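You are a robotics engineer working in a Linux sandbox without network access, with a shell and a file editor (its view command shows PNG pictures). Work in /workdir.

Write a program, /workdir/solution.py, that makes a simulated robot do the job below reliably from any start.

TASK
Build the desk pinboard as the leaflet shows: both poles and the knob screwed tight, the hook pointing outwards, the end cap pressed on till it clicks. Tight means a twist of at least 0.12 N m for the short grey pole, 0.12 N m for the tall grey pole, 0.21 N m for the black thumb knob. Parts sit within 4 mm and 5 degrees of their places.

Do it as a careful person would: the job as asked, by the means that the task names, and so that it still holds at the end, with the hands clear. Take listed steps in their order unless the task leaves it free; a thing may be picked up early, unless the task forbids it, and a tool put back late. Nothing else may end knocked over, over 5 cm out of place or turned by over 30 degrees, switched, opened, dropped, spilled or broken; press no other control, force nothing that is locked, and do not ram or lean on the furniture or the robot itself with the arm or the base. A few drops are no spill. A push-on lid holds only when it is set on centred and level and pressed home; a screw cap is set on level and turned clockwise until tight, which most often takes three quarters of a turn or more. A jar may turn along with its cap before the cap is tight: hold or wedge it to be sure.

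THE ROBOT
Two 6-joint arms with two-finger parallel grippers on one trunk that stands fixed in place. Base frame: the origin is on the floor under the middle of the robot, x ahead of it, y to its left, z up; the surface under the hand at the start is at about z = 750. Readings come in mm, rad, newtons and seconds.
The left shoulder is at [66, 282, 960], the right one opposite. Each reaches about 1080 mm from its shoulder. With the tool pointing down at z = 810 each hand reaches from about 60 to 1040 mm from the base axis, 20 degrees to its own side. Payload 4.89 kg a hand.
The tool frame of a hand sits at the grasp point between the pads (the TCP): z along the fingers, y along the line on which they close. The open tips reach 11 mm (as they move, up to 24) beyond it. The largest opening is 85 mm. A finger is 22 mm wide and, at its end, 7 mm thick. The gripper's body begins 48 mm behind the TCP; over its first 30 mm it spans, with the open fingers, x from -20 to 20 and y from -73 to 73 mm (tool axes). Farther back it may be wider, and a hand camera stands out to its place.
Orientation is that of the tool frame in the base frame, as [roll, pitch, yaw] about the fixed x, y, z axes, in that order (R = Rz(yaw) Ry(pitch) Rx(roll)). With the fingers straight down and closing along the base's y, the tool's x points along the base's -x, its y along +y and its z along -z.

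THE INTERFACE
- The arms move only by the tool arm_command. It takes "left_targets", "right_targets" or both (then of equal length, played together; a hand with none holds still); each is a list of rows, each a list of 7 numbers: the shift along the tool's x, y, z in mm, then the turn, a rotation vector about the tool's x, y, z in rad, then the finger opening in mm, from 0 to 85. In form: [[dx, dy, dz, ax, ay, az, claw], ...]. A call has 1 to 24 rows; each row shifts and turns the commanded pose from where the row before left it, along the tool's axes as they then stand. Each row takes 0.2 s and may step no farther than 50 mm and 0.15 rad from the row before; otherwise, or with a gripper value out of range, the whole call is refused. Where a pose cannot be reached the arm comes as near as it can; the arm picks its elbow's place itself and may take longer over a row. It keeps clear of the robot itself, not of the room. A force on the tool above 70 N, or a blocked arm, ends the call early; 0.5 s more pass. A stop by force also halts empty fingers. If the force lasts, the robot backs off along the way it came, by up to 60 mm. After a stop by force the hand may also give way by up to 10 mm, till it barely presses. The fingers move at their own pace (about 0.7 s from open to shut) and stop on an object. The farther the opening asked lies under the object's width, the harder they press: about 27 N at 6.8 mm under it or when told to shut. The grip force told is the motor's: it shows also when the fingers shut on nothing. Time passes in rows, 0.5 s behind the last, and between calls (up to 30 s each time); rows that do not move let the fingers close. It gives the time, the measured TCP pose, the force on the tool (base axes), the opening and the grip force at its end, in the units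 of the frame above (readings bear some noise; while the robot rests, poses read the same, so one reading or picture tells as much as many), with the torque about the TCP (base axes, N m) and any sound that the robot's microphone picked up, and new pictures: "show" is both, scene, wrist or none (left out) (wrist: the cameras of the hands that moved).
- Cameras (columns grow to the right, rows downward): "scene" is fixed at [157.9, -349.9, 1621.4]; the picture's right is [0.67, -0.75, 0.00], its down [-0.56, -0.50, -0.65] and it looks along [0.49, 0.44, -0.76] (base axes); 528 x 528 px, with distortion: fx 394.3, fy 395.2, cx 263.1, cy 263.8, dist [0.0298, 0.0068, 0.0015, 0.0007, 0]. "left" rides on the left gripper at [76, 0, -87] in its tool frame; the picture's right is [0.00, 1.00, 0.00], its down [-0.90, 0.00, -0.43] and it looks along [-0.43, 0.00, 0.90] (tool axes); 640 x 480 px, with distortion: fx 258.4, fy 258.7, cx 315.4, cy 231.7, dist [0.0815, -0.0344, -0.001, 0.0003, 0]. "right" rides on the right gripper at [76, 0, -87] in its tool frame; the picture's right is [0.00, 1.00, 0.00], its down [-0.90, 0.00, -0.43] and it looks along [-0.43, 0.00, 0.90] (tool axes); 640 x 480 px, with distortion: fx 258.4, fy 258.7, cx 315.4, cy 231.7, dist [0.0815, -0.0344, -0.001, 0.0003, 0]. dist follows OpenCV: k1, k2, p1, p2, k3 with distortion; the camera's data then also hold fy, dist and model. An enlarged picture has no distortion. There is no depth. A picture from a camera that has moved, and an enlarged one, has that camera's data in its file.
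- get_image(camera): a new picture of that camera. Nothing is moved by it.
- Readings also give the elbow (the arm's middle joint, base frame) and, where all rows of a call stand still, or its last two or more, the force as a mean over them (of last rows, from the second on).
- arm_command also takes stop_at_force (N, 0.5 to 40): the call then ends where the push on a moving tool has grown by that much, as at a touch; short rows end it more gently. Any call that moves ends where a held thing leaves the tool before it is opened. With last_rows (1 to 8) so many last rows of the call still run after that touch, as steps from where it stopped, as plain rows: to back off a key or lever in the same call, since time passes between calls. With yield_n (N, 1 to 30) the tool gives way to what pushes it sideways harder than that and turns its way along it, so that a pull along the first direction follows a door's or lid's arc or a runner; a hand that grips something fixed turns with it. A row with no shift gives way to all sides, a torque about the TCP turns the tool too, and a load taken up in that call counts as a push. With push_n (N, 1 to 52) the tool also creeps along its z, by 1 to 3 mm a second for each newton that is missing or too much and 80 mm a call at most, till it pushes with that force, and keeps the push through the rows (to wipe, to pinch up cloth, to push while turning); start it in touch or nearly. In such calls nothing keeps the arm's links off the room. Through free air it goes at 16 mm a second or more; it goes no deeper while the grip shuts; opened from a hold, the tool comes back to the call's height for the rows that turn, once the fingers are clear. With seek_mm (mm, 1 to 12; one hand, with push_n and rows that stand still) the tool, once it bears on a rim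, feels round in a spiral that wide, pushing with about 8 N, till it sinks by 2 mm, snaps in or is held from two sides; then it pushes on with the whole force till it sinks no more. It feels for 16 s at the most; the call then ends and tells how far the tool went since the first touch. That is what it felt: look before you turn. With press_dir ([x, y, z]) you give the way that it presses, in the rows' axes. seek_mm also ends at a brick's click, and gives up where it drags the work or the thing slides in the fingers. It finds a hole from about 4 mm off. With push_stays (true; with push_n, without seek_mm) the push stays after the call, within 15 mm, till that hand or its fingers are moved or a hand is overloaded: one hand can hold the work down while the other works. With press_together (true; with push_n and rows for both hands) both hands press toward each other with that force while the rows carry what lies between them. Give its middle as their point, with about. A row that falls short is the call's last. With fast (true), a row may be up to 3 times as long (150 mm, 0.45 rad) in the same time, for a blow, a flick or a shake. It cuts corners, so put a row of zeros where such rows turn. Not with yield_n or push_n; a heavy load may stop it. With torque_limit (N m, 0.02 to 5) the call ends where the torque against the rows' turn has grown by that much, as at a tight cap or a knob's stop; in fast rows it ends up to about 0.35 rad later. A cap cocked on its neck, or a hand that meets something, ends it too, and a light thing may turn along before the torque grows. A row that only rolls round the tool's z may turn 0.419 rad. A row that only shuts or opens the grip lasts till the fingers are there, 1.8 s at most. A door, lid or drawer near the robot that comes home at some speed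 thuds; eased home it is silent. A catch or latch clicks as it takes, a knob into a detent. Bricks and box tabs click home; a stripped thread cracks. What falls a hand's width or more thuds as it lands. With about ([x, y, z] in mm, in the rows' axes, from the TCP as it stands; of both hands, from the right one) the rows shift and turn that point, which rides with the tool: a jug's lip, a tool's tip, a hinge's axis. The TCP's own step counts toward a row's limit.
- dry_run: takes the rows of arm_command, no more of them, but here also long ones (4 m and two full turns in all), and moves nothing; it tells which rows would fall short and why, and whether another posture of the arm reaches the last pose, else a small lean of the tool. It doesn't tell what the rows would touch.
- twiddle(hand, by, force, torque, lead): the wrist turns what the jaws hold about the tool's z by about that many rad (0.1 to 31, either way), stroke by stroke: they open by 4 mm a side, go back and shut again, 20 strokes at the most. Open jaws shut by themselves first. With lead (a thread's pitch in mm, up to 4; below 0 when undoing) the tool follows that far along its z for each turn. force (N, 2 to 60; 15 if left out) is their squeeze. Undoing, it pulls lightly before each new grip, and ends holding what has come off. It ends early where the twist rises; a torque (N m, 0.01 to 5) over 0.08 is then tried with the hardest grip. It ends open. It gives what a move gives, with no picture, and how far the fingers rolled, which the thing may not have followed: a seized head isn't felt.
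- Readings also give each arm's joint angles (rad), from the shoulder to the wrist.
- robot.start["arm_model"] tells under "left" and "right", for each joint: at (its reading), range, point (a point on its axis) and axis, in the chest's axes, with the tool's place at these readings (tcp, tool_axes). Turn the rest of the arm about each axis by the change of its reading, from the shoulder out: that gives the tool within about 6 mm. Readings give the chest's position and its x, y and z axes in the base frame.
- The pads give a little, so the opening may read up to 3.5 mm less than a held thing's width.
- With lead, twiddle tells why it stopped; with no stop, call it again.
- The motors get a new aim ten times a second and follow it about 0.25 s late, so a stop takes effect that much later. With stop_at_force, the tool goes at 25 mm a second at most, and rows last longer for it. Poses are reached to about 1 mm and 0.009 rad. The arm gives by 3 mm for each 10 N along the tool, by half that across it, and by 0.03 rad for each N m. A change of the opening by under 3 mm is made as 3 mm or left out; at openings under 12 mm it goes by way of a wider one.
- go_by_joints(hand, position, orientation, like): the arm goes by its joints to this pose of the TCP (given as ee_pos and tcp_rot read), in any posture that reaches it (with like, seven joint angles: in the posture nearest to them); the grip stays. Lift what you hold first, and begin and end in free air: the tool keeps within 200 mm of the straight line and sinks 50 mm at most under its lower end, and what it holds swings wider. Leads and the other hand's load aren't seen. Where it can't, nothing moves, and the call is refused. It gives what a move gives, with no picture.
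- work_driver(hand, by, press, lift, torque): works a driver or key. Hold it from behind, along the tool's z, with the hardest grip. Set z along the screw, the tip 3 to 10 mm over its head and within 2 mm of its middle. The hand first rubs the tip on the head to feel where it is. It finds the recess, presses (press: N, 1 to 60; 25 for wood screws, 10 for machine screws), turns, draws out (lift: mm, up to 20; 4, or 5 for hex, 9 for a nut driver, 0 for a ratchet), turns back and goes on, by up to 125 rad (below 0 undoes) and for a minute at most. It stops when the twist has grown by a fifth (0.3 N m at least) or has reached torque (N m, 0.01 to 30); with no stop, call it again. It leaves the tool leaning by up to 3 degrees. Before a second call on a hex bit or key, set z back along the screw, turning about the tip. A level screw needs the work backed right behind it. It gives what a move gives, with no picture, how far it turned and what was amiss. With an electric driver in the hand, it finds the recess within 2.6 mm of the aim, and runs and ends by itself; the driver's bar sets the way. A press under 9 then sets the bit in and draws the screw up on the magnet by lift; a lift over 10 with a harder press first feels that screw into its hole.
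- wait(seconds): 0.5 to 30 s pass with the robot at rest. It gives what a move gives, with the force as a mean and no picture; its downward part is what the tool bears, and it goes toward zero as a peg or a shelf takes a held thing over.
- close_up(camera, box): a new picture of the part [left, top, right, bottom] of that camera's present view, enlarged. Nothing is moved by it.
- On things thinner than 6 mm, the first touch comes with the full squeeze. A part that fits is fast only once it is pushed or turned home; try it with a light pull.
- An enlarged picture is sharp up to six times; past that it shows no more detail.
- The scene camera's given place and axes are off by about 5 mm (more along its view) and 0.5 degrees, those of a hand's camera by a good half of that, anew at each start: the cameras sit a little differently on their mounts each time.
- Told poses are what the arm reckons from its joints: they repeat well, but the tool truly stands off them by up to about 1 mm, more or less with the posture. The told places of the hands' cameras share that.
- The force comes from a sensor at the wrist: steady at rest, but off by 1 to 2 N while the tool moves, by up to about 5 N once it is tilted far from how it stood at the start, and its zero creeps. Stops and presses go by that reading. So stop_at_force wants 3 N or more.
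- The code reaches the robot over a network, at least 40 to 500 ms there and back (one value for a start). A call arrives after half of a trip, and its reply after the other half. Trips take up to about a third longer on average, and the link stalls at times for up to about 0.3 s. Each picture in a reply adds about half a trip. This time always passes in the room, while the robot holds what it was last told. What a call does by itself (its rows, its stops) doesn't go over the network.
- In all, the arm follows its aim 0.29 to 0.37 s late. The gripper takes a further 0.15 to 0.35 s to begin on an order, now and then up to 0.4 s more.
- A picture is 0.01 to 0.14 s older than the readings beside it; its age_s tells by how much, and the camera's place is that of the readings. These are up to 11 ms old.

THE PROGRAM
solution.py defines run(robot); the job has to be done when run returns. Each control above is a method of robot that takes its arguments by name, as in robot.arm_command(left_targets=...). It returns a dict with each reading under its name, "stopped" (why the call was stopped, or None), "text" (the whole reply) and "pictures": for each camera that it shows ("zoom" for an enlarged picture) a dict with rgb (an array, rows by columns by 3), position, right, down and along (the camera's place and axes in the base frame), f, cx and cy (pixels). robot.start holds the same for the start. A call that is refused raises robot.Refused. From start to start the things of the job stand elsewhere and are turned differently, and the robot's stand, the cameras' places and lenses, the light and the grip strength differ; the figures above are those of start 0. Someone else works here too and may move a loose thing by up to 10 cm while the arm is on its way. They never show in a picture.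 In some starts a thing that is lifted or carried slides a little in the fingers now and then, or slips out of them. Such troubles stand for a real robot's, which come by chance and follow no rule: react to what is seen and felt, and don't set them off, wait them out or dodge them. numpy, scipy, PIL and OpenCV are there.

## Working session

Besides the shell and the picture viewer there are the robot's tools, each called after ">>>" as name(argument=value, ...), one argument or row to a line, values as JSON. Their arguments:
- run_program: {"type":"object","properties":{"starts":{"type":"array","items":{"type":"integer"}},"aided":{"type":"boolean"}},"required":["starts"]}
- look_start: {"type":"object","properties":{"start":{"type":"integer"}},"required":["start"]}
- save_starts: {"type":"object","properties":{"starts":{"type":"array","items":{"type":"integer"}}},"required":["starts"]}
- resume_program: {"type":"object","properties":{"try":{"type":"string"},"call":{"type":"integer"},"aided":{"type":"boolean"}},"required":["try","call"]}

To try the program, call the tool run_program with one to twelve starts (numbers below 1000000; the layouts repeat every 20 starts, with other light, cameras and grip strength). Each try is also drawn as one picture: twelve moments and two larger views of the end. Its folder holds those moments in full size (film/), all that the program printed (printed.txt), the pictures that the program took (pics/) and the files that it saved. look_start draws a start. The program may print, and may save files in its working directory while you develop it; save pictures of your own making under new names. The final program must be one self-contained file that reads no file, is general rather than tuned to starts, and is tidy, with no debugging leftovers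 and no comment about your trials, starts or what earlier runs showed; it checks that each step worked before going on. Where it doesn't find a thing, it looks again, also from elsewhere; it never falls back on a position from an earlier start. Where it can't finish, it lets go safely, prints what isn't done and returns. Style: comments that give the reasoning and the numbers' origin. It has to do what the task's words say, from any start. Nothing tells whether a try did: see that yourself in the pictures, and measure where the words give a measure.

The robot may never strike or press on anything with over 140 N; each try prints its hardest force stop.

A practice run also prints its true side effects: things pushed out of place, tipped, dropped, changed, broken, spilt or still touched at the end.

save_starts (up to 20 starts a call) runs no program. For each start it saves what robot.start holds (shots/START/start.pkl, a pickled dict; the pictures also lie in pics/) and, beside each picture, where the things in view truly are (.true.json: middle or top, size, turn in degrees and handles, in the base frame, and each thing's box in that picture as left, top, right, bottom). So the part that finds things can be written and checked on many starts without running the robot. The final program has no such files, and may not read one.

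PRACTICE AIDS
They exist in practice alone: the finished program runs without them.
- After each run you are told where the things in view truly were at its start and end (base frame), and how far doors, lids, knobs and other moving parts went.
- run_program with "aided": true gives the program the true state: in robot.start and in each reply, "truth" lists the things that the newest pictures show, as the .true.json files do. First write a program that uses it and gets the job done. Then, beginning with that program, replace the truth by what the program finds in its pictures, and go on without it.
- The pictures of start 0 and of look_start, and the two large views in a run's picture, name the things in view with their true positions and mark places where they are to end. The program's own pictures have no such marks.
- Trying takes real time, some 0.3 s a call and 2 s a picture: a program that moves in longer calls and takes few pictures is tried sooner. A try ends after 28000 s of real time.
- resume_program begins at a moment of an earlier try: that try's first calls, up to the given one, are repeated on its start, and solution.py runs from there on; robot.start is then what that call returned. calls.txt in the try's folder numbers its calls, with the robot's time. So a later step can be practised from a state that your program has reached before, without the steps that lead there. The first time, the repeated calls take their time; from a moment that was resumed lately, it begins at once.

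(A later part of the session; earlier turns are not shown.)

```bash
cd /workdir && cat src/50_plan.py
```

```text
# ======================================================================================
# Planning: grips, routes and viewpoints that keep the whole arm clear of the room
# ======================================================================================

HOVER = 55.0   # lifts a pole out of its block, and brings the finger tips over any part


@lru_cache(None)
def hand_balls(opening):
    """Points on the hand, and the room that each wants: 0.5 mm at the tips, more further up."""
    solids = gripper(opening) + [CAMERA_HOUSING]
    points = np.vstack([solid.skin(7 if solid.high[2] > -10 else 13) for solid in solids])
    return points, 0.5 + 0.04 * (tip_reach(opening) - points[:, 2])


def clearance(arm, pose, opening, bodies, within, load=None):
    """The gaps between the bodies and the arm, with a load's points in the tool's frame.

    A pose out of reach counts as one more gap, below 0.
    """
    centres, sizes, margin = arm.balls(pose)
    points, radii = hand_balls(round(opening))
    if load is not None:
        points, radii = np.vstack([points, load]), np.r_[radii, np.zeros(len(load))]
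    return np.r_[gaps(np.vstack([apply(pose, points), centres]), np.r_[radii, sizes], bodies, within),
                 within if margin > 0 else margin]


def crowding(arm, poses, opening, bodies, load=None):
    """0 where all the poses leave 12 mm of room, up to 1 for each tight spot, inf at a touch."""
    worst = 0.0
    for pose in poses:
        room = clearance(arm, pose, opening, bodies, 12.0, load)
        if room.min() < 0:
            return math.inf
        worst = max(worst, ((1 - room / 12) ** 2).sum())
    return worst


def cheapest(options, extra_cost):
    """Of (cost, option) pairs, the one with the least cost once the dear extra is added."""
    best = (math.inf, None)
    for cost, option in sorted(options, key=lambda pair: pair[0]):
        if cost >= best[0]:
            break
        cost += extra_cost(option)
        if cost < best[0]:
            best = (cost, option)
    return best


def strain(arm, pose, most_slant=1.0):
    """A cost for awkward poses: far from upright, rolled far, far away, or like one that failed."""
    slant = math.acos(np.clip(-pose[2, 2], -1, 1))
    if slant > most_slant or not arm.reaches(pose):
        return math.inf
    failures = sum(np.linalg.norm((pose - other)[:3] * [100, 100, 100, 0.5]) < 70 for other in arm.refused)
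    return (0.6 * slant + 0.1 * abs(arm.roll(pose)) + np.linalg.norm(pose[:3, 3] - arm.root) / 2000
            + 2 * failures)


def handiest(arm, part, poses, grip, lift, opening, bodies):
    """Of these poses of a part, the one that best suits a hand that comes down on it, and its cost."""
    most_slant = 1.65 if part.solids is PANEL else 1.0   # only a level hand can stand the panel up

    def crowded(pose):
        tool = pose @ grip
        way = [raised(tool, height) for height in np.linspace(0, lift, int(lift / 40) + 2)]
        way += [backed(tool, by) for by in (HOVER / 2, HOVER) if abs(tool[2, 1]) > 0.1]
        return crowding(arm, way, opening, bodies)

    return cheapest([(strain(arm, pose @ grip, most_slant), pose) for pose in poses], crowded)


def pulled_in(arm, pose):
    """The pose, drawn toward the shoulder till the arm reaches it."""
    for _ in range(30):
        if arm.reaches(pose):
            break
        pose = shifted(pose, 10 * unit((arm.root - pose[:3, 3]) * [1, 1, 0]))
    return pose


def way_through(arm, stops, step):
    """Poses from stop to stop; the last joint turns evenly, so it never runs into its end."""
    poses = [stops[0]]
    for start, end in zip(stops, stops[1:]):
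        rolls = arm.roll(start), arm.roll(end)
        count = int(abs(rolls[1] - rolls[0]) / 0.8) + 1
        for share in np.arange(1, count + 1) / count:
            mix = start + share * (end - start)
            poses += between(poses[-1], arm.rolled(mix[:3, 3], unit(mix[:3, 2]),
                                                   np.interp(share, (0, 1), rolls)), step)
    return poses[1:]


def route(arm, start, goal, opening, bodies, load):
    """Stops on a way to the goal: straight if there is 25 mm of room, else up and over."""
    def room_at(pose):
        return clearance(arm, pose, opening, bodies, 25.0, load).min()

    def shortfall(poses):
        """How much room is missing; near its ends a way cannot have more than they have."""
        worst = 0.0
        for pose in poses:
            wanted = min([25.0] + [room + 0.15 * np.linalg.norm((pose - end)[:3, 3]) - 2
                                   for end, room in ends])
            room = room_at(pose)
            if room < min(wanted, 2):
                return math.inf
            worst = max(worst, wanted - room)
        return 30 * worst

    ends = [(pose, room_at(pose)) for pose in (start, goal)]
    options = [[start, goal]]
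    for rise, pull in product(range(0, 321, 40), (0, 120)):
        level = max(start[2, 3], goal[2, 3]) + rise
        first, last = (pulled_in(arm, raised(pose, level - pose[2, 3])) for pose in (start, goal))
        half_way = way_through(arm, [first, last], 40)
        middle = half_way[len(half_way) // 2]
        toward_home = unit(np.array([350, 150 * arm.side, level]) - middle[:3, 3])
        options.append([start, first, shifted(middle, pull * toward_home), last, goal])
    lengths = [np.linalg.norm(np.diff(np.array(stops)[:, :3, 3], axis=0), axis=1).sum()
               for stops in options]
    _, stops = cheapest(zip(lengths, options), lambda stops: shortfall(way_through(arm, stops, 20)))
    return stops


def clear_way(arm, start, goal, opening, bodies, load=None):
    """The stops on a clear way, by way of the arm's home if need be; None if there is none."""
    plan = partial(route, arm, opening=opening, bodies=bodies, load=load)
    stops = plan(start, goal)
    if stops is None and start is not arm.home and goal is not arm.home:
        there, back = plan(start, arm.home), plan(arm.home, goal)
        stops = there and back and there + back[1:]
    return stops
```

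```bash
cd /workdir && cat src/70_build.py
```

```text
# ======================================================================================
# The job
# ======================================================================================

# The holes have 0.6 to 1 mm of play. Where three tries at the measured place fail, the
# next ones go round it.
PECKS = [(0, 0)] * 3 + [(radius * math.cos(2.4 * k), radius * math.sin(2.4 * k))
                        for k, radius in enumerate(np.linspace(0.6, 1.6, 5))]

LEEWAY = 10.0   # when a part is put down, a leaning pad may reach the desk this much before it

# The fingers come down on a part with 11 mm to spare on each side; at a price, with less.
SPARE = ((0, 22), (3, 9))

Choice = namedtuple("Choice", "arm width opening grip pose goal")


class Job(Desk):
    def __init__(self, robot):
        super().__init__(robot)
        self.surveyor = Surveyor(self)
        self.taken_from = None    # where the part in hand lay
        self.keep_hold = False    # whether it stays in hand after a setback, for one more try

    # ---- taking a part ----

    def best_grip(self, part, goals, bodies):
        """The arm, the grip, the part's turn and the goal that suit both ends of its way."""
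        choices, starts = {}, [part.pose @ spin for spin in part.spins]

        def cost(option):
            arm, width, opening, grip = option
            points = apply(grip, hand_balls(round(width) + 4)[0])
            if min(solid.distance(points).min() for solid in part.solids) < 0.5:
                return math.inf
            put, end = handiest(arm, part, goals, grip, part.over, width + 12, bodies[arm])
            if end is None:
                return math.inf
            take, pose = handiest(arm, part, starts, grip, HOVER, opening, bodies[arm])
            if pose is not None and part.solids is PANEL and not part.fallen():
                put += min(Fork(self, arm, part, end).cost(grip), 5)
            choices[id(option)] = Choice(*option, pose, end)
            return take + put

        options = [(price + extra, (arm, width, min(width + spare, 85), grip))
                   for (price, width, grip), arm, (extra, spare) in product(part.grips(), self.arms, SPARE)]
        return choices.get(id(cheapest(options, cost)[1]))

    def choose(self, part, goals=None):
        """The best grip for which the ways to the part and on to one of the goals (its place on
        the board, if left out) are clear; None if none is."""
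        goals = part.fitting(self.goal(part)) if goals is None else goals
        bodies = {arm: self.obstacles(arm, part) for arm in self.arms}
        for _ in range(6):
            choice = self.best_grip(part, goals, bodies)
            if choice is None:
                return None
            arm, width, opening, grip, pose, end = choice
            first, last = raised(pose @ grip, HOVER), raised(end @ grip, part.over)
            load = apply(inverse(grip), skin(part.solids, 12))
            if not clear_way(arm, arm.home, backed(pose @ grip, HOVER), opening, bodies[arm]):
                arm.refused.append(first)
            elif not clear_way(arm, first, last, width, bodies[arm], load):
                arm.refused += [first, last]
            else:
                return choice
        return None

    def take(self, part, goals=None):
        """Grip a part so that it can be brought to one of the goals, and lift it."""
        for _ in range(4):
            choice = self.choose(part, goals)
            if choice is None:
                raise Setback(f"no grip on the {part.name} is in reach and clear of the room")
            arm, width, opening, grip, part.pose, _ = choice
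            self.travel(arm, backed(part.pose @ grip, HOVER), opening)
            self.measure_loose(arm, part)
            if np.linalg.norm((part.pose - choice.pose)[:3] * [30, 30, 30, 1]) < 7:
                break
        else:
            raise Setback(f"the {part.name} does not stay where it was seen")
        self.close_round(arm, part.pose @ grip, width, part)
        if part.solids is LEDGE:   # if it was moved since the last look, it may still lie between the fingers
            self.measure_loose(arm, part)
        # Closing has drawn the part to the middle between the pads.
        arm.part, arm.in_hand, arm.held = part, inverse(arm.pose) @ part.pose, arm.width
        arm.in_hand[1, 3] = inverse(grip)[1, 3]
        self.taken_from, self.keep_hold = part.pose, goals is None
        if part.astray or self.on_board(part):   # it may catch on something
            self.withdraw(arm)
        else:
            arm.lift(HOVER, 12)
        arm.check_hold()
        return arm

    def close_round(self, arm, pose, width, part):
        """Feel the way down to this pose and shut the fingers, which have to stop at this width."""
        opening = arm.opening
        arm.move(backed(pose, HOVER - 10))
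        if arm.move(pose, 5, stop_at_force=6):
            if np.linalg.norm((arm.aim - pose)[:3, 3]) > 3:
                raise Setback(f"the fingers met something on their way to the {part.name}")
            arm.move(backed(arm.aim, 1))
        arm.grip(0)
        if not (0.7 * width if part.solids is PANEL else width - 4) < arm.width < width + 4:   # felt gives
            arm.grip(opening)
            raise Setback(f"the fingers did not close on the {part.name}")

    def bring(self, arm, goals, height):
        """Carry the held part over the goal that suits the arm best, and return that goal."""
        part, grip = arm.part, inverse(arm.in_hand)
        _, goal = handiest(arm, part, goals, grip, height, arm.width + 12, self.obstacles(arm))
        if goal is None:
            raise Setback(f"the {part.name} cannot be brought there as it is held")
        self.travel(arm, raised(goal @ grip, height))
        return goal

    def let_go(self, arm):
        arm.check_hold()
        arm.part.pose, arm.part = arm.pose @ arm.in_hand, None
        arm.grip(arm.width + 12)

    def put_down(self, arm, spots):
        self.bring(arm, spots, HOVER)
        arm.feel_down(HOVER + LEEWAY + 3)
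        self.let_go(arm)
        self.withdraw(arm)
        self.park(arm)

    def put_back(self):
        for arm in self.arms:
            if arm.part:
                self.put_down(arm, [raised(self.taken_from, LEEWAY)])

    # ---- getting parts to where they can be gripped well ----

    def relocate(self, part, turns, helps):
        """Move a part to open ground, turned in one of these ways, if helps() would hold then;
        and look how it has come to rest. Returns whether it was moved."""
        here = part.pose
        for spots in self.surveyor.free_spots(part, turns):
            choice = self.choose(part, [raised(spot, LEEWAY) for spot in spots]) if spots else None
            if choice is None:
                continue
            part.pose = raised(choice.goal, -LEEWAY)
            helpful, part.pose = helps(), here
            if helpful:
                goals = part.fitting(choice.goal)
                self.put_down(self.take(part, goals), goals)
                if not self.surveyor.examine(part, [raised(part.pose, TABLE - part.lowest(part.pose))]):
                    raise Setback(f"the {part.name} is not where it was put down")
                return True
        return False

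    def stand_up(self, part):
        """Set a fallen part upright on open ground. A pole would not stand safely, so it goes
        to the board as it lies. Where the hand cannot lean far enough for that, the part is
        first laid with its top toward the robot."""
        is_pole, upright = part.solids in POLES, [turn(z=yaw) for yaw in ALL_ROUND[::2]]
        spins = ALL_ROUND[::2] if part.round else (-math.pi / 2, math.pi / 2)
        lying = [turn(z=yaw) @ turn(y=-math.pi / 2) @ turn(z=spin) for yaw in (0, -0.7, 0.7) for spin in spins]

        def can_go_on():
            here = [frame((*part.pose[:2, 3], TABLE + LEEWAY), axes) for axes in upright]
            return self.choose(part, None if is_pole or not part.fallen() else here)

        for _ in range(4):
            if not part.fallen() or is_pole and can_go_on():
                return
            if not any(self.relocate(part, turns, can_go_on) for turns in [upright, lying][is_pole:]):
                break
        raise Setback(f"the {part.name} cannot be stood up")

    def hemmed_in(self):
        """The parts that could not be fitted when their turn comes, with the earlier ones in the way."""
        poses, result = [part.pose for part in self.parts], []
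        for part in self.to_do():
            if self.choose(part) is None:
                result.append(part)
            part.pose = self.goal(part)
        for part, pose in zip(self.parts, poses):
            part.pose = pose
        return result

    def make_room(self):
        """Move such parts to open ground while that can still be done."""
        for part in self.to_do():
            self.stand_up(part)
        hemmed_in = self.hemmed_in()
        for part in hemmed_in:
            self.relocate(part, [pose[:3, :3] for pose in part.fitting(part.pose)],
                          lambda: set(self.hemmed_in()) <= set(hemmed_in) - {part})

    # ---- putting a part on ----

    def put_on(self, arm):
        """Bring the held part down on its place as far as it goes by itself, and let go."""
        part = arm.part
        goal = self.bring(arm, part.fitting(self.goal(part)), part.over)
        for peck in PECKS:
            witness = Witness(self, self.other(arm), part, part.rims(goal), arm.bodies(goal @ inverse(arm.in_hand), 10))
            self.line_up(arm, shifted(goal, (*peck, 0)), witness)
            arm.touching = True
            if part.solids is PANEL:
                return Fork(self, arm, part, goal).lower()
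            free = arm.weigh()
            if self.pass_rim(arm, goal, free):
                return self.lower(arm, goal, free)
            witness.arm.refused += witness.lookouts   # the next try is watched from elsewhere
            arm.touching = False
            arm.lift(part.over - arm.height(goal), 5)
            arm.check_hold()
        raise Setback(f"the {part.name} does not find its way over the rim")

    def line_up(self, arm, goal, witness):
        """Bring the held part's hole over its rim, and the part square to its place.

        The arm rounds its turns to 0.009 rad, which is 1.7 mm at the tall pole's foot. So
        the last correction is a mere shift, taken from pictures made after the last turn.
        """
        part = arm.part
        square = np.clip(1.5 / part.size.max(), 0.007, 0.02)
        for last in (False, False, False, True):
            # A part that slides does so down the pads, or turns between them.
            rounds = [[raised(arm.pose @ frame(axes=turn(y=swing)) @ arm.in_hand, -drop) for drop in (0, 14, 28)]
                      for swing in (0, -0.22, 0.22)]
            seen = witness.sight(rounds, (10, 4, 12, 0.02, 0.12, 0 if part.round else 0.03), arm.pose)
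            arm.in_hand = inverse(arm.pose) @ seen
            askew = np.linalg.norm(rotvec(seen[:3, :3].T @ goal[:3, :3])[:3 - part.round])
            if askew < (0.06 if last else square) and arm.height(goal) > part.over - 5:
                break
            if last:
                raise Setback(f"the {part.name} does not stay put in the fingers")
            sag = part.lowest(raised(goal, part.over)) - part.lowest(seen)
            if sag > 10:   # it may hang beside the rim, and must not be swung against it
                arm.lift(sag, 5)
            arm.move(raised(goal, part.over) @ inverse(arm.in_hand), 5)
            arm.check_hold()
        miss = apply(goal, part.gates[0].point) - apply(seen, part.gates[0].point)
        arm.move(frame(arm.pose[:3, 3] + miss * [1, 1, 0], arm.aim[:3, :3]), 5)
        arm.check_hold()

    def pass_rim(self, arm, goal, free):
        """Feel the way past the rim in small steps; False if the part lands on it."""
        height = arm.part.gates[0].height
        if arm.feel_down(arm.height(goal) - height):
            return False
        while arm.height(goal) > height - 4:
            arm.follow([raised(arm.aim, -1.5)])
            force, torque = arm.weigh() - free
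            if force[2] > 3 or np.linalg.norm(torque[:2]) > 0.25:
                return False
        return True

    def lower(self, arm, goal, free):
        """Go on down to the seat. Where the part rubs, give way: 0.15 mm to the newton."""
        axes, before = arm.aim[:3, :3], math.inf
        while arm.feel_down(arm.height(goal) + 2) and arm.part.proud + 1.5 < arm.height(goal) < before - 0.7:
            arm.check_hold()
            before = arm.height(goal)
            arm.move(frame(arm.aim[:3, 3] + 2 * UP, axes))   # each stop leaves the hand a little turned
            arm.move(shifted(arm.aim, 0.15 * (arm.weigh() - free)[0] * [1, 1, 0]))
        self.let_go(arm)

    # ---- making it fast ----

    def clear_hands(self):
        for arm in self.arms:
            self.withdraw(arm)
        self.park_both()

    def come_over(self, part, grips, opening):
        """Bring the hand that gets there best over a part on the board; returns it and its pose on the part."""
        self.clear_hands()
        at, options = raised(self.goal(part), part.proud / 2), []
        for arm, (price, grip) in product(self.arms, grips):
            cost, pose = handiest(arm, part, [at @ spin for spin in part.spins], grip, HOVER, opening,
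                                  self.obstacles(arm, part))
            if pose is not None:
                options.append((price + cost, arm, pose, grip))
        if not options:
            raise Setback(f"no hand gets down on the {part.name}")
        _, arm, pose, grip = min(options, key=lambda option: option[0])
        self.travel(arm, raised(pose @ grip, HOVER), opening)
        return arm, pose, grip

    def regrip(self, part):
        """Grip a pole or the knob on its stud, along the stud's axis."""
        hold = part.holds[0]
        arm, pose, grip = self.come_over(part, [(0, grip_pose(hold, 0))], hold.width + 22)
        found = self.measure(arm, part, pose, (3, 3, 3, 0.05, 0.05, 0))
        if found.support < 0.45:
            raise Setback(f"the {part.name} is not on its stud")
        self.close_round(arm, shifted(pose, (found.pose - pose)[:3, 3]) @ grip, hold.width, part)
        return arm

    def screw(self, arm, part):
        """Turn the part till it takes half as much again as the task asks for, twice in a row."""
        tight = 0
        for _ in range(8):
            reply = self.robot.twiddle(hand=arm.hand, by=31, force=15, torque=1.5 * part.twist, lead=1)
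            arm.read(reply)
            arm.aim, arm.opening = arm.pose, arm.width
            stopped = reply["stopped"] or ""
            tight = tight + 1 if "rose to the torque" in stopped or "turns too hard" in stopped else 0
            if tight == 2 or stopped and not tight:
                break
        arm.grip(part.holds[0].width + 14)
        if tight < 2:
            raise Setback(f"the {part.name} does not come tight")

    def fingertips_on(self, part):
        """Touch the middle of a part's top with shut fingers."""
        hold = Hold(0, 0, part.hull.high[2], 0, 0)
        grips = [(2 * abs(lean), grip_pose(hold._replace(heading=side), lean))
                 for lean in LEANS[:7] for side in ((0,) if part.round else (math.pi / 2, 0))]
        arm, _, _ = self.come_over(part, grips, 0)
        arm.touching = True
        arm.lift(20 - HOVER)
        if not arm.feel_down(32 + part.proud, 2):
            raise Setback(f"the {part.name} is not felt at its place")
        return arm

    def click(self, part):
        """Press the cap harder and harder till it is heard to snap home."""
        arm = self.fingertips_on(part)
        for push in (20, 35, 50):
            arm.follow([arm.aim] * 10, push_n=push, press_dir=[*map(float, -arm.aim[2, :3])])
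            if self.snapped():
                break
        arm.lift(5 + 0.55 * push, 5)   # the push has taken the robot's aim 0.5 mm deeper for each newton
        arm.aim = arm.pose
        if not self.snapped():
            raise Setback("the end cap does not click")

    def snapped(self):
        return any(arm.snapped for arm in self.arms)

    def inspect(self, part):
        """Measure the part on the board. The task allows 4 mm and 5 degrees; what is screwed or
        pressed home has to be down to within 2.5 mm. A doubt is checked by the other camera."""
        goal = self.goal(part)
        for arm in sorted(self.arms, key=lambda arm: -arm.side * goal[1, 3]):
            self.clear_hands()
            part.pose = goal
            with suppress(Setback):
                witness = Witness(self, arm, part, part.rims(raised(goal, 5 - part.gates[0].height)))
                part.pose = witness.sight([[goal]], (4, 4, 15, 0.06, 0.06, 0 if part.round else 0.15))
                off = inverse(goal) @ part.pose
                # The hook droops by up to 7 degrees in its play, till the cap holds it down.
                turns = np.degrees(rotvec(off[:3, :3])) * [1, 0.5 if part.solids is HOOK else 1, 1]
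                if (np.linalg.norm(off[:3, 3]) < 3.5 and off[2, 3] < (2.5 if part.proud else 3.5)
                        and np.linalg.norm(turns) < 4.5):
                    return arm
        raise Setback(f"the {part.name} does not sit at its place")

    def fit_on(self, part):
        """Do what is left to do for this part."""
        arm = next((arm for arm in self.arms if arm.part), None)
        if arm is None and self.loose(part):
            for arm in self.arms:
                arm.snapped = False
            self.stand_up(part)
            arm = self.take(part)
        coaxial = False
        if arm:
            self.put_on(arm)
            off = arm.in_hand @ grip_pose(part.holds[0], 0)
            coaxial = off[2, 2] > 0.9997 and np.linalg.norm(arm.in_hand[:2, 3]) < 2 and abs(off[2, 3]) < 8
        if part.twist:
            self.screw(arm if coaxial else self.regrip(part), part)
        elif part.solids is CAP:
            self.click(part)
        elif part.solids is PANEL:   # friction may have kept it from sinking all the way
            self.fingertips_on(part)
        witness = self.inspect(part)
        self.built.append(part)
        if part.twist:   # screwing may turn the whole board a little
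            board = self.board()
            view = self.view(witness, apply(board.pose, board.hull.skin(40)))
            found = self.fit(board.solids, board.pose, [view], [self.base] + self.built, (3, 3, 0, 0, 0, 0.01))
            if found.support > SEEN:
                self.move_board(found.pose)
        self.park(witness)

    def loose(self, part):
        """Whether the part has to be taken: it is not on the board, or hangs too high to be made fast."""
        if not self.on_board(part):
            return True
        height = (part.pose - self.goal(part))[2, 3]
        return height > part.proud + 3 and part.solids is not PANEL or not part.round and abs(
            math.sin(heading(part.pose) - heading(self.base.pose))) > 0.07

    # ---- when a step fails ----

    def recover(self):
        """Bring both hands out and home, and find out how things stand now."""
        for arm in self.arms:
            arm.weigh()
            arm.aim = arm.pose
            if arm.part and abs(arm.width - arm.held) > 2:
                self.find_in_hand(arm)
            elif not arm.part and arm.width > arm.opening + 1:
                arm.grip(arm.width + 12)
            self.withdraw(arm)
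        if not self.surveyor.calibrated:
            return
        if not self.keep_hold:
            self.put_back()
        self.keep_hold = False
        at_rest = [part for part in self.to_do() if part not in [arm.part for arm in self.arms]]
        for part in at_rest:   # one that was let go on the board may hang anyhow, or have dropped off
            part.astray |= part.pose is not None and self.on_board(part)
        self.surveyor.survey([self.base] + [part for part in at_rest if part.astray or part is self.to_do()[0]])

    def find_in_hand(self, arm):
        """The fingers have closed further: the part is gone, or they have caught it higher up."""
        part = arm.part
        part.astray = True
        if arm.width > 3:
            pose = arm.pose @ arm.in_hand
            view = self.view(arm, apply(raised(pose, -20), part.hull.skin(40)))
            found = max((self.fit(part.solids, raised(pose, -drop), [view], [part], (6, 3, 6, 0.05, 0.15, 0),
                                  about=arm.pose) for drop in range(0, 51, 10)), key=lambda found: found.support)
            if found.support > 0.45:
                arm.in_hand, arm.held = inverse(arm.pose) @ found.pose, arm.width
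                return
            arm.feel_down(arm.aim[2, 3] - TABLE - 30)
            arm.grip(arm.width + 12)
        arm.part = part.pose = None

    def persist(self, step, *arguments):
        """Try a step till it works, with a look at how things stand after each setback."""
        for attempt in range(6):
            try:
                if attempt:
                    self.recover()
                return step(*arguments)
            except (Setback, self.robot.Refused) as trouble:
                print(f"Setback: {trouble}")
        raise Setback("it failed six times")

    def prepare(self):
        if self.top is None:
            self.surveyor.find_desk()
        if not self.surveyor.calibrated:
            self.surveyor.calibrate()
        self.surveyor.survey([self.base] + self.parts)

    def build(self):
        self.persist(self.prepare)
        for part in self.parts:
            if part.solids in (LEDGE, PANEL):
                self.persist(self.make_room)
            self.persist(self.fit_on, part)

    def finish(self):
        """Put back what a hand still holds, and take both hands clear."""
        for arm in self.arms:
            with suppress(Setback, self.robot.Refused):
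                self.withdraw(arm)
                self.put_back()
            with suppress(Setback, self.robot.Refused):
                if arm.part:
                    arm.feel_down(arm.aim[2, 3] - TABLE)
                    self.let_go(arm)
                    self.withdraw(arm)
                self.park(arm)


def run(robot):
    job = Job(robot)
    try:
        job.build()
        print("The pinboard is built.")
    except Setback as trouble:
        print(f"Giving up, as {trouble}. Not done: " + ", ".join(part.name for part in job.to_do()))
    finally:
        job.finish()
```

```bash
cd /workdir && cat src/25_kit.py src/20_parts.py
```

```text
UPRIGHT = np.eye(4)
IN_HOLDER = frame((0, 0, 6))   # the block and the rest carry poles and panel 6 mm over the desk
ALL_ROUND = np.radians(range(0, 360, 10))
POLES = (SHORT_POLE, TALL_POLE)


class Thing:
    """Something on the desk; its pose is None till it has been found.

    rests: the ways in which it is set out on the desk. yaws: how it may be turned then.
    """

    def __init__(self, name, solids, spins=1, rests=(UPRIGHT,), yaws=ALL_ROUND):
        self.name, self.solids, self.rests, self.yaws, self.pose = name, solids, rests, yaws, None
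        self.astray = False   # whether it may have fallen, and lie anyhow
        self.hull = hull(solids)
        self.middle, self.size = (self.hull.low + self.hull.high) / 2, self.hull.high - self.hull.low
        # The turns about its z that leave it looking the same.
        self.spins = [frame(axes=turn(z=2 * math.pi * k / spins)) for k in range(spins)]
        self.round = spins > 2

    @property
    def body(self):
        return self.pose, self.solids

    def bulk(self):
        return self.size[0] * self.size[1], self.size[2]

    def yaw_shows(self, pose):
        return not self.round or abs(pose[2, 2]) < 0.9

    def centred(self, place, axes):
        """Its pose with its middle at this place."""
        return frame(place - axes @ self.middle, axes)

    def lowest(self, pose):
        return apply(pose, skin(self.solids, 4))[:, 2].min()

    def reversed(self, pose):
        """The pose after half a turn about the upright through its middle."""
        return self.centred(apply(pose, self.middle), turn(z=math.pi) @ pose[:3, :3])

    def upended(self, pose):
        """The pose with its top and its foot swapped."""
        return pose @ self.centred(self.middle, turn(x=math.pi))


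def bystanders():
    """What stands on the desk beside the kit. Leaflets are set up to be read from the front."""
    leaflets = [Thing("leaflet", LEAFLET, 1, [frame(axes=turn(x=-0.31))], np.radians(range(-120, -59, 5)))
                for _ in range(2)]
    return leaflets + [Thing("wiper", WIPER, 2), Thing("cards", CARDS, 2)]


# A way to hold a part: the pads close on `width` mm, about the upright line through (x, y),
# with their ends no lower than `floor`. At heading 0 they close along the part's y.
Hold = namedtuple("Hold", "x y floor width heading")

# Where a part meets the end of a pole or stud: the point of the part that has to be lined
# up, and how high over its place the part is then.
Gate = namedtuple("Gate", "point height")


class Part(Thing):
    """place: its origin on the pinboard. twist: what the task calls tight, in N m.
    proud: how high over its place it may come to rest before it is screwed or pressed home.
    sight: how high over its first gate it waits, so that the rim under it stays in view.
    mouth: the height and the radius of a hole that tells its two ends apart."""

    def __init__(self, name, solids, place, gates, holds, spins=24, twist=0.0, proud=0.0, sight=25.0, mouth=None):
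        super().__init__(name, solids, spins)
        self.place, self.holds, self.twist, self.proud, self.mouth = frame(place), holds, twist, proud, mouth
        self.gates = gates if isinstance(gates, list) else [Gate((0, 0, 0), gates)]
        self.over = self.gates[0].height + sight
        self.fits = self.spins if self.round else self.spins[:1]
        if solids in POLES + (PANEL,):
            self.rests = [] if self.round else [IN_HOLDER]   # the poles are looked for in their block
        if solids in (SPACER, PANEL):   # their ends are alike
            self.spins = self.spins + [self.upended(spin) for spin in self.spins]
        # How it may be tipped after a fall. The knob also rests on both its rims, at 0.9 rad.
        self.tips = ([turn(y=angle) for angle in (0, math.pi / 2, math.pi, 0.9)] if self.round
                     else [turn(x=k * math.pi / 2) for k in range(4)])

    def fallen(self):
        """A large part that leans on something by up to 60 degrees can still be held as usual."""
        return self.pose[2, 2] < (0.5 if self.solids in (LEDGE, PANEL, SHELF) else 0.9)

    def fitting(self, pose):
        """This pose, and all that would do as well."""
        return [pose @ spin for spin in self.fits]

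    def rims(self, goal):
        """The middles of the rims that the part first goes over, when its place is the goal."""
        gate = self.gates[0]
        points = [(-STUD, 0, 0), (STUD, 0, 0)] if self.solids is LEDGE else [gate.point]
        return apply(raised(goal, gate.height), points)

    def lookalikes(self, pose):
        """The poses that look much like this one from afar."""
        if self.solids in POLES:
            return [end @ frame(along * UP) for end in (pose, self.upended(pose)) for along in (0, -20, 20)]
        if self.solids in (LEDGE, PANEL):   # a slender part shows how it runs
            turns = [pose[:3, :3] @ turn(z=end) @ tip for end in (0, math.pi) for tip in self.tips]
        else:
            turns = [turn(z=yaw) @ tip for tip in self.tips for yaw in ALL_ROUND[::3 if self.yaw_shows(tip) else 36]]
        return [self.centred(apply(pose, self.middle), axes) for axes in turns]

    def pinches(self):
        """The lines along which the pads can close on the fallen part: a point, a direction, the width."""
        axes, length = self.pose[:3, :3], self.size[2]
        if self.solids is HOOK:
            return zip([(-23.1, 0, 7.5), (0, 0, 7.5), (0, 0, 7.5)], axes.T, (73.2, 27, 15))
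        if self.solids is PANEL:   # it is too broad for the jaws, but one of its rings is not
            return [((STUD, 0, 111), axes[:, 2], 18)]
        if self.solids in (LEDGE, SHELF):
            return []
        across, body = unit(np.cross(UP, axes[:, 2]) + 0.01 * axes[:, 1]), self.solids[0]
        # Where the part lies against something, 8 mm of the pads' width will do.
        heights = [0.57 * length, body.low[2] - 3, body.high[2] + 3]
        heights += [share * length for share in (0.2, 0.38, 0.8) if length > 40]
        lines = [((0, 0, height), across, self.holds[0].width) for height in heights]
        return lines + [(self.middle + aside * across @ axes, axes[:, 2], length)
                        for aside in (0, -8, 8) if length < 70]

    def grips(self):
        """(cost, width, the tool's pose in the part's frame) for all ways to grip the part as it lies.

        A part that is to be screwed is best held along its axis, since it needs no new grip then.
        A fallen one can be stood up by a hand that leans one way as it takes it, and then the other way.
        """
        if not self.fallen():
            for hold, lean in product(self.holds, LEANS):
                yield abs(lean) * (3 if self.twist else 1), hold.width, grip_pose(hold, lean)
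            return
        ground = max(self.lowest(self.pose), TABLE) + 1.5
        for point, way, width in self.pinches():
            if abs(way[2]) < 0.75:
                level = unit(np.cross(way, UP))
                line = frame(apply(self.pose, point), np.array([level, way, np.cross(level, way)]).T)
                depths = {min(depth, line[2, 3] - ground) for depth in (12, 6)}
                # Deep in the pads and just over its middle, a part is held most safely.
                price = np.linalg.norm(point - self.middle * [1, 1, 1.14]) / self.size.max() + abs(way[2])
                for depth, side, lean in product(depths, (0, math.pi), LEANS):
                    grip = grip_pose(Hold(0, 0, -depth, width, side), lean)
                    yield price + (12 - depth) / 30, width, inverse(self.pose) @ line @ grip


LEANS = np.radians([0, 10, -10, 20, -20, 30, -30, 40, -40, 50, -50])


def kit():
    """The parts in the leaflet's order."""
    half, quarter = math.pi, math.pi / 2
    hook_holds = [Hold(0, 0, 2.5, 27, side + off) for side in (0, half) for off in (0, -0.35, 0.35)]
    hook_holds += [Hold(-23.1, 0, 2.5, 73.2, side) for side in (quarter, -quarter)]
    rings = [Gate((STUD, 0, 0), 187.5), Gate((-STUD, 0, 0), 145),
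             Gate((STUD, 0, 102), 85.5), Gate((-STUD, 0, 102), 43)]
    return [
        # The ledge's holes have 1 and 2 mm of play, so it is lined up at a third of the way between them.
        Part("ledge", LEDGE, (0, 0, 14), [Gate((-STUD / 3, 0, 0), 17)],
             [Hold(0, -39, 6, 48, 0), Hold(30, -39, 6, 48, half)], 1, sight=55),
        Part("short pole", SHORT_POLE, (-STUD, 0, 18), 13, [Hold(0, 0, 115, 16, 0)], twist=0.12, proud=7,
             mouth=(0, 3.3)),
        Part("tall pole", TALL_POLE, (STUD, 0, 18), 13, [Hold(0, 0, 158, 16, 0)], twist=0.12, proud=7),
        Part("panel", PANEL, (0, 0, 18), rings, [Hold(0, 0, 88, 12, side) for side in (0, half)], 2),
        Part("spacer", SPACER, (STUD, 0, 138), 67.5, [Hold(0, 0, 20, 24, 0)]),
        Part("hook", HOOK, (-STUD, 0, 138), 25, hook_holds, 1),
        Part("end cap", CAP, (-STUD, 0, 154), 9, [Hold(0, 0, 3, 24, 0)], proud=5, mouth=(0, 8.2)),
        Part("shelf", SHELF, (STUD, 0, 183), 22.5, [Hold(0, 0, 10, 30, 0)]),
        Part("knob", KNOB, (STUD, 0, 206), 13.5, [Hold(0, 0, 4, 31, 0)], twist=0.21, proud=7),
        Part("cup", CUP, (-88, -41, 18), 10, [Hold(0, 0, 34, 40, 0)], mouth=(62, 17)),
    ]


def grip_pose(hold, lean):
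    """The tool's pose in the part's frame; it leans about the line on which the pads close."""
    axes = turn(z=hold.heading) @ DOWN @ turn(y=lean)
    tip = tip_reach(hold.width)
    # A leaning pad is shifted toward its low corner, so that it still covers a low part.
    on_line = np.array([-8 * math.sin(lean), 0, tip - 6])
    low_corner = np.array([-11 * np.sign(math.sin(lean)), 0, tip])
    return frame((*(np.array([hold.x, hold.y]) - (axes @ on_line)[:2]),
                  hold.floor - (axes @ low_corner)[2]), axes)

# ======================================================================================
# The kit, as measured in calibrated close-ups. The base's frame is the pinboard's: its
# origin lies on the desk midway between the studs, x runs from the short pole to the tall
# one and y to the back. The other parts have their origin under their holes.
# ======================================================================================

STUD = 135.0   # half the distance between the studs


def stud(x, foot, top):
    """An M6 stud with its chamfered end."""
    return [Tube(3, (foot, top - 0.6), at=(x, 0)), Tube(2.4, (top - 0.01, top), at=(x, 0))]


def pole(length):
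    """A pole of 16 mm, chamfered to 11 mm at its top, with the threaded hole in its foot."""
    return [Tube(8, (0, length - 3), "grey"), Tube(5.5, (length - 0.01, length)), Tube(3.3, (0, 0.01))]


# Only the base's upper edges count: the lower ones drown in its shadow.
BASE = [Box((-159.7, 159.7), (-73, 26.4), (0, 13.6), "slate", edges=False),
        Box((-159.7, 159.7), (-73, 26.4), (13.59, 13.6)),
        *stud(-STUD, 14, 31), *stud(STUD, 14, 31)]
LEDGE = [Box((-150, 150), (-14.9, 14.9), (0, 3.9), "cream"),
         Tube(4, (3.99, 4), at=(-STUD, 0)), Tube(5, (3.99, 4), at=(STUD, 0)),
         Box((-116, -55), (-67.2, -14.9), (0, 3.9), "cream"),
         Tube(24, (4, 14), "cream", bore=21, at=(-88, -41)),
         Box((-54.8, 114.8), (-62.9, -15.3), (0, 19.6), "cream")]
SHORT_POLE = pole(145)
TALL_POLE = pole(187.5) + stud(0, 187.5, 201.5)
PANEL = [Box((-119, 119), (-6, 6), (0, 119.5), "cream", edges=False),   # its edges are rounded
         Box((-114.6, 114.6), (-6.05, 6.05), (6, 113.8), "pink"),
         *(Tube(12.5, zs, "cream", bore=8.6, at=(x, 0))
           for x in (-STUD, STUD) for zs in ((0, 18), (102, 120)))]
SPACER = [Tube(12, (0, 45.2), "purple", bore=8.6)]
HOOK = [Tube(13.5, (0, 15), "black", bore=8.6),
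        Box((-59.7, -12), (-6.3, 6.3), (0.5, 7.1), "black"),
        Box((-59.7, -53.8), (-6.3, 6.3), (7.1, 21.1), "black")]
CAP = [Tube(11.9, (0, 16.8), "cream", bore=8.2), Tube(8.8, (12, 19.5), "cream", edges=False)]
SHELF = [Tube(60, (0, 8), "wood", bore=8.6), Tube(15, (8, 23), "cream", bore=8.6)]
KNOB = [Tube(15.7, (6.2, 18.2), "black"), Tube(11, (0, 6.2), "black"),
        Tube(9, (18.2, 20.5), "black", edges=False)]
CUP = [Tube(20, (2, 62), "teal", bore=17), Tube(17, (0, 3), "teal", edges=False)]


# What else stands on the desk. The leaflet is a board that leans back by 0.31 rad on a foot.
POLE_BLOCK = [Box((-60, 60), (-30, 30), (0, 36), "wood")]
PANEL_REST = [Box((-76, 76), (-28, 28), (0, 28), "wood")]
LEAFLET = [Box((-210, 210), (0, 0.01), (0, 305)), Box((-210, 210), (0, 4), (0, 200), "cream", edges=False),
           Box((-210, 210), (4, 130), (0, 45), edges=False)]
WIPER = [Box((-52, 52), (-22, 22), (0, 21), "blue")]
CARDS = [Box((-38, 38), (-25, 25), (0, 20), "yellow")]


def tip_reach(opening):
    """How far the finger tips stand beyond the TCP: 24 mm when shut, 11 mm when open.

    The fingers swing on links of 57 mm, which stand straight at an opening of 12 mm.
    """
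    return 24.2 - 57 + math.sqrt(57 ** 2 - (opening / 2 - 6) ** 2)


def gripper(opening):
    """The gripper's solids in the tool's frame, as the other hand's camera shows them."""
    half, tip = opening / 2, tip_reach(opening)
    solids = [Tube(39, (-190, -98)), Box((-20, 20), (-42, 42), (-100, -48)),
              Box((-56, -30), (-19, 19), (-122, -80))]
    for side in (-1, 1):
        solids += [Box((-11, 11), (side * half, side * (half + 7.5)), (tip - 38, tip)),
                   Box((-11, 11), (side * half, side * (half + 14)), (tip - 38, tip - 8)),
                   Box((-14, 14), (side * half, side * (half + 30)), (tip - 54, tip - 40)),
                   Box((-20, 20), (side * min(half, 0.55 * half + 3), side * (0.45 * half + 54)),
                       (-98, tip - 50))]
    return solids


CAMERA_HOUSING = Box((38, 98), (-14, 14), (-125, -82))
```

```bash
cd /workdir && cat src/40_arm.py src/65_fork.py
```

```text
# ======================================================================================
# An arm, its gripper and its camera
# ======================================================================================

# Lengths from robot.start["arm_model"]: the upper arm, the forearm, the link between the
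# last two wrist joints, the TCP's distance from them, and how far the tool runs inward of
# the plane in which the arm bends.
UPPER_ARM, FOREARM, WRIST_LINK, TOOL, OFFSET = 425.0, 392.0, 100.0, 242.0, 134.0
REACH = UPPER_ARM + FOREARM - 10   # never quite stretched
TRUNK = 200.0                      # the wrist stays this far ahead of the robot's middle
ROLL_LIMIT = 2.98                  # the last joint ends at 3.05


class Setback(Exception):
    """A step did not work; it may be tried again."""


class Arm:
    def __init__(self, robot, hand):
        self.robot, self.hand = robot, hand
        self.side = 1 if hand == "left" else -1
        self.root = np.add(robot.start["chest position"], robot.start["arm_model"][hand]["point"][0])
        self.snapped = False   # whether a snap has been heard
        self.read(robot.start)
        self.aim, self.opening = self.pose, 85.0
        # Where it waits: high, short of the desk, with its camera on the desk's middle.
        self.home = frame((400, 370 * self.side, 1200), turn(z=-0.85 * self.side) @ turn(y=-0.45) @ DOWN)
        self.lens = robot.start["pictures"][hand]
        self.picture_size = np.array(self.lens["rgb"].shape[1::-1])
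        self.camera = inverse(self.pose) @ camera_pose(self.lens)   # in the tool's frame, as told
        self.mount = np.eye(4)                                      # its correction
        self.touching = False
        self.refused = []                                           # poses that it would not go to
        self.part, self.in_hand, self.held = None, None, None       # what it holds, how, how wide

    # ---- geometry ----

    def wrist(self, place, axis):
        """For a tool at this place along this axis: the wrist's middle, the way in which
        the arm reaches out, the way to its left, and the way of the wrist's link."""
        middle = place - TOOL * axis
        x, y = (middle - self.root)[:2]
        bearing = math.atan2(y, x) + self.side * math.asin(min(OFFSET / math.hypot(x, y), 1))
        ahead = np.array([math.cos(bearing), math.sin(bearing), 0])
        left = np.cross(UP, ahead)
        return middle, ahead, left, unit(np.cross(axis, left))

    def roll(self, pose):
        """The last joint's angle."""
        link = self.wrist(pose[:3, 3], pose[:3, 2])[3]
        return math.atan2(link @ pose[:3, 1], -link @ pose[:3, 0])

    def rolled(self, place, axis, roll):
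        """The tool's pose at this place, along this axis, with the last joint at this angle."""
        link = self.wrist(place, axis)[3]
        return frame(place, np.array([-link, np.cross(link, axis), axis]).T @ turn(z=roll))

    def balls(self, pose):
        """Centres and radii of balls that fill the arm's links, and by how many mm the pose is in reach."""
        middle, ahead, left, link = self.wrist(pose[:3, 3], pose[:3, 2])
        inward, bend = -self.side * left, middle - WRIST_LINK * link
        out, up = (bend - self.root) @ ahead, (bend - self.root) @ UP
        span = math.hypot(out, up)
        margin = min(span - 250, REACH - span, bend[0] - TRUNK, middle[0] - TRUNK,
                     100 * (ROLL_LIMIT - abs(self.roll(pose))),
                     100 * (0.9 - abs(pose[:3, 2] @ left)))   # pointing aside, the wrist would be singular
        rise = math.atan2(up, out) + math.acos(min((UPPER_ARM ** 2 + span ** 2 - FOREARM ** 2)
                                                   / (2 * UPPER_ARM * span), 1))
        elbow = self.root + UPPER_ARM * (math.cos(rise) * ahead + math.sin(rise) * UP)
        # The radii are the housings' as pictures show them, and 8 mm to spare.
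        links = [(self.root + 138 * inward, elbow + 138 * inward, 66),
                 (elbow + 138 * inward, elbow + 7 * inward, 66),
                 (elbow + 7 * inward, bend - 127 * inward, 50),
                 (bend - 150 * inward, bend, 48),
                 (bend - 20 * link, middle, 48),
                 (middle - 20 * pose[:3, 2], middle + 60 * pose[:3, 2], 48)]
        pieces = [np.linspace([*a, r], [*b, r], int(np.linalg.norm(b - a) / 25) + 2) for a, b, r in links]
        return np.vstack(pieces)[:, :3], np.vstack(pieces)[:, 3], margin

    def reaches(self, pose):
        return self.balls(pose)[2] > 0

    def bodies(self, pose, spare=0.0, opening=None):
        """The arm with its tool at this pose, as the other arm has to mind it."""
        centres, radii, _ = self.balls(pose)
        return [(pose, gripper(opening or self.width) + [CAMERA_HOUSING]),
                (np.eye(4), [Balls(centres, radii + spare)])]

    def facing(self, point, bearing, dip, distance):
        """The tool's pose from which the camera sees the point 8 degrees off the fingers' way,
        in the middle of the field that they leave free."""
        eye = point - distance * (turn(z=bearing) @ turn(y=dip))[:, 0]
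        axes = turn(z=bearing) @ turn(y=dip + 0.14 - math.pi / 2) @ DOWN
        return frame(eye - axes @ self.camera[:3, 3], axes)

    # ---- moving ----

    def read(self, reply):
        angles = reply[self.hand + "_tcp_rot"]
        self.pose = frame(reply[self.hand + "_ee_pos"], Rotation.from_euler("xyz", angles).as_matrix())
        self.width = reply[self.hand + "_gripper_width"]
        self.force = np.array(reply[self.hand + "_ft_force"])
        self.reply = reply
        self.snapped |= "heard: snap" in reply["text"]

    def rows(self, poses):
        """The command that leads the aim through the poses.

        The robot takes shifts to 0.1 mm; what a row loses by that, the next one makes up for.
        """
        rows = []
        for pose in poses:
            step = inverse(self.aim) @ pose
            step = np.r_[step[:3, 3].round(1), rotvec(step[:3, :3]).round(4)]
            self.aim = self.aim @ twist(step)
            rows.append([*map(float, [*step, self.opening])])
        return {self.hand + "_targets": rows}

    def follow(self, poses, **options):
        """Play one row for each pose; returns why the arm stopped early, or None."""
        way = unit((poses[-1] - self.aim)[:3, 3] + 1e-6 * UP)
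        for first in range(0, len(poses), 24):
            self.read(self.robot.arm_command(**self.rows(poses[first:first + 24]), **options))
            stopped = self.reply["stopped"]
            miss = self.pose[:3, 3] - self.aim[:3, 3]
            if stopped and "on the row's line" in stopped:   # a touch, always on a straight way
                self.aim = frame(self.aim[:3, 3] + (miss @ way) * way, self.pose[:3, :3])
            elif stopped or "push_n" in options:
                self.aim = self.pose
            elif np.linalg.norm(miss) > 8:
                self.aim, stopped = self.pose, "it fell short"
            elif not options and not self.touching:
                self.resync(miss)
            if stopped:
                return stopped
        return None

    def resync(self, miss):
        """Keep self.aim on the robot's own aim, from which the rows count.

        The arm stands up to 0.45 mm (each way) and 0.005 rad off its aim; more is drift.
        """
        self.aim = shifted(self.aim, miss * (1 if np.linalg.norm(miss) > 1 else 0.2))
        if np.linalg.norm(rotvec(self.aim[:3, :3].T @ self.pose[:3, :3])) > 0.011:
            self.aim = frame(self.aim[:3, 3], self.pose[:3, :3])

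    def move(self, pose, step=30, **options):
        return self.follow(between(self.aim, pose, step) + [pose], **options)

    def lift(self, by, step=15):
        return self.move(raised(self.aim, by), step)

    def feel_down(self, by, step=2.5, force=6):
        """Go down till something is touched; short rows keep the touch gentle."""
        return self.move(raised(self.aim, -by), step, stop_at_force=force)

    def height(self, goal):
        """How far the held part is aimed over this goal."""
        return (self.aim @ self.in_hand - goal)[2, 3]

    def weigh(self):
        """The mean force and torque on the tool while it rests."""
        self.read(self.robot.wait(seconds=0.5))
        return np.array([self.force, self.reply[self.hand + "_ft_torque"]])

    def grip(self, opening):
        self.opening = min(opening, 85.0)
        self.follow([self.aim] * 3)

    def load(self):
        """Points on what it holds, in the tool's frame."""
        return apply(self.in_hand, skin(self.part.solids, 12)) if self.part else None

    def check_hold(self):
        if self.part and abs(self.width - self.held) > 2:
            raise Setback(f"the {self.part.name} has slipped out of its grip")

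    # ---- looking ----

    def pixels(self, pose, points):
        """Where the camera has the points in its picture, with the tool at this pose."""
        local = apply(inverse(pose @ self.camera), points)
        slopes = local[:, :2] / np.maximum(local[:, 2:], 20)
        # The lens's first term of distortion is all that matters for framing.
        slopes *= 1 + self.lens["dist"][0] * np.minimum((slopes ** 2).sum(1, keepdims=True), 1)
        return self.lens["f"] * slopes + [self.lens["cx"], self.lens["cy"]]

    def frames(self, pose, points):
        pixels = self.pixels(pose, points)
        return ((pixels > 0) & (pixels < self.picture_size)).all()

    def look(self, points, margin=12):
        """An enlarged picture that frames the points, as far as the camera sees them."""
        size = self.picture_size
        pixels = np.clip(self.pixels(self.pose, points), 0, size)
        low, high = pixels.min(0) - margin, pixels.max(0) + margin
        box = size * np.clip(((high - low) / size).max(), 1 / 6, 1)   # sharp up to six times
        corner = np.clip((low + high - box) / 2, 0, size - box)
        reply = self.robot.close_up(camera=self.hand, box=[*map(round, [*corner, *(corner + box)])])
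        return View(reply["pictures"]["zoom"], self.hand, self.mount, [(self.pose, gripper(self.width))])


def between(start, end, step):
    """Poses on the straight way, at most step mm and 0.14 rad (a row's limit is 0.15) apart."""
    shift, swing = end[:3, 3] - start[:3, 3], rotvec(start[:3, :3].T @ end[:3, :3])
    count = math.ceil(max(np.linalg.norm(shift) / step, np.linalg.norm(swing) / 0.14, 1e-3))
    return [frame(start[:3, 3] + share * shift, start[:3, :3] @ turn(*(share * swing)))
            for share in np.arange(1, count + 1) / count]


# ======================================================================================
# The panel takes both hands
# ======================================================================================

class Fork:
    """Lowers the panel on to the poles without squeezing it.

    A grip squashes the felt panel, rings and all, and then they don't go over the poles.
    So the other hand's open fingers carry it from below, like a fork, while the hand that
    brought it only keeps it upright. Its own weight takes it down, so nothing can be forced.
    """

    LOWEST = 38.0   # the fork stays over the ledge's tray

    def __init__(self, desk, guide, panel, goal):
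        self.desk, self.guide, self.arm, self.panel, self.goal = desk, guide, desk.other(guide), panel, goal
        self.shift = np.zeros(3)                   # of both hands, in the pinboard's frame
        self.height = panel.gates[0].height - 1    # of the panel over its place
        self.top = None                            # the guide's pose, if the panel were at its place

    def pose(self, height):
        """The fork under the panel at this height. It comes from the robot's side, and tips
        as it sinks, to keep its camera and wrist over the things on the desk."""
        ahead = self.goal[:3, 1] * np.sign(self.goal[0, 1])
        pitch = np.interp(height, (self.LOWEST, 186), (0.7, 0.1))
        axes = turn(z=math.atan2(ahead[1], ahead[0])) @ turn(y=pitch - math.pi / 2) @ DOWN
        # The panel's near edge lies on the fingers' sides, 15 mm from their tips.
        edge = apply(self.goal, (-6, 0, height)) - 5 * ahead
        return frame(edge - axes @ [-11, 0, tip_reach(85) - 15], axes)

    def cost(self, grip):
        """How tight the fork's way is, with the guide in this grip."""
        bodies = self.desk.bodies(self.panel) + self.desk.walls
        return max(crowding(self.arm, [self.pose(height), self.pose(height) @ frame((0, 0, -60))], 85,
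                            bodies + self.guide.bodies(raised(self.goal @ grip, height), 10, 16))
                   for height in np.linspace(self.height, self.LOWEST, 7))

    def ride(self, height, step=3.0, wiggle=0.0):
        """Take both hands to this height. The wiggle goes to and fro, since a circling
        one would walk the panel round the first pole."""
        beats = [(1, 0), (1, 0), (-1, 0), (-1, 0), (0, 0), (0, 1), (0, 1), (0, -1), (0, -1), (0, 0)]
        heights = np.linspace(self.height, height, math.ceil(abs(height - self.height) / step) + 2)[1:]
        shifts = [self.shift + [*(wiggle * np.array(beats[k % 10])), 0] for k in range(len(heights) - 1)]
        rows = [(self.goal[:3, :3] @ shift, h) for shift, h in zip(shifts + [self.shift], heights)]
        for first in range(0, len(rows), 24):
            chunk = rows[first:first + 24]
            reply = self.desk.robot.arm_command(
                **self.guide.rows([shifted(self.top, shift + h * UP) for shift, h in chunk]),
                **self.arm.rows([shifted(self.pose(h), shift) for shift, h in chunk]), stop_at_force=15)
            for arm in (self.guide, self.arm):
                arm.read(reply)
                if reply["stopped"]:
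                    arm.aim = arm.pose
            self.height = (self.guide.aim - self.top)[2, 3]
            if reply["stopped"]:
                raise Setback("a hand met something while lowering the panel")

    def rings(self, spread):
        """Where the fork's camera sees the two lower rings, from where they should be."""
        desk, guess = self.desk, raised(self.goal, self.height)
        view = desk.view(self.arm, apply(guess, self.panel.hull.skin(40)))
        self.panel.pose = guess
        rings = np.array([(STUD, 0, 0), (-STUD, 0, 0)])
        view = view.moved(desk.base.pose @ inverse(desk.fit_board(self.panel, [view], apply(guess, rings))))
        found = desk.fit(PANEL, guess, [view], [self.panel], spread, about=guess @ frame((STUD, 0, 0)))
        return apply(inverse(guess) @ found.pose, rings) - rings, found.support

    def pass_gate(self, gate):
        """Take one of the four rings over its pole's end, and look whether the panel has followed."""
        first, second = self.panel.gates[:2]
        for wiggle in (0.5, 1.0, 1.5, 2.0, 2.5):
            self.ride(min(gate.height + 4, first.height - 1 + 5 * (wiggle > 0.5)))
            # On one pole alone the panel can swing. Shifting its middle swings the far ring twice as much.
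            for _ in range(3 if gate is second else 0):
                (_, off), support = self.rings((0.6, 0.6, 2, 0.02, 0.01, 0.05))
                if support < SEEN or abs(off[1]) < 1:
                    break
                self.shift[1] -= np.clip(0.55 * off[1], -3, 3)
                self.ride(self.height)
            depth = min(13, gate.height - self.LOWEST)
            self.ride(gate.height - depth, 0.5, wiggle)
            off, support = self.rings((1, 1, 12, 0.01, 0.06, 0.01))
            if support > SEEN and off[:, 2].max() < max(depth / 2, 3.5):
                return
        raise Setback("a ring of the panel does not go over its pole")

    def leave(self):
        self.arm.move(self.arm.aim @ frame((0, 0, -60)), 5)
        self.arm.touching = False

    def lower(self):
        guide, arm, start = self.guide, self.arm, self.height
        guide.feel_down(guide.height(self.goal) - start - 2.5)
        guide.check_hold()
        under = raised(self.pose(start), -12)
        self.desk.go(arm, under @ frame((0, 0, -45)))
        arm.touching = True
        arm.move(under, 10)
        arm.move(self.pose(start), 3)
        guide.grip(12.5)
        guide.part, self.top = None, raised(guide.aim, -start)
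        try:
            for gate in self.panel.gates:
                self.pass_gate(gate)
        except Setback:   # hand the panel back to the guide, for a new start
            with suppress(Setback):
                self.ride(start + 3)
            guide.grip(0)
            guide.part = self.panel
            self.leave()
            guide.move(raised(guide.aim, 40), 5, stop_at_force=10)
            raise
        # For the rest of the way a touch of the pads (about 1.5 N) takes over.
        guide.grip(16)
        guide.grip(11.2)
        self.leave()
        guide.feel_down(self.height + 3)
        guide.grip(24)
        self.panel.pose = self.goal
```

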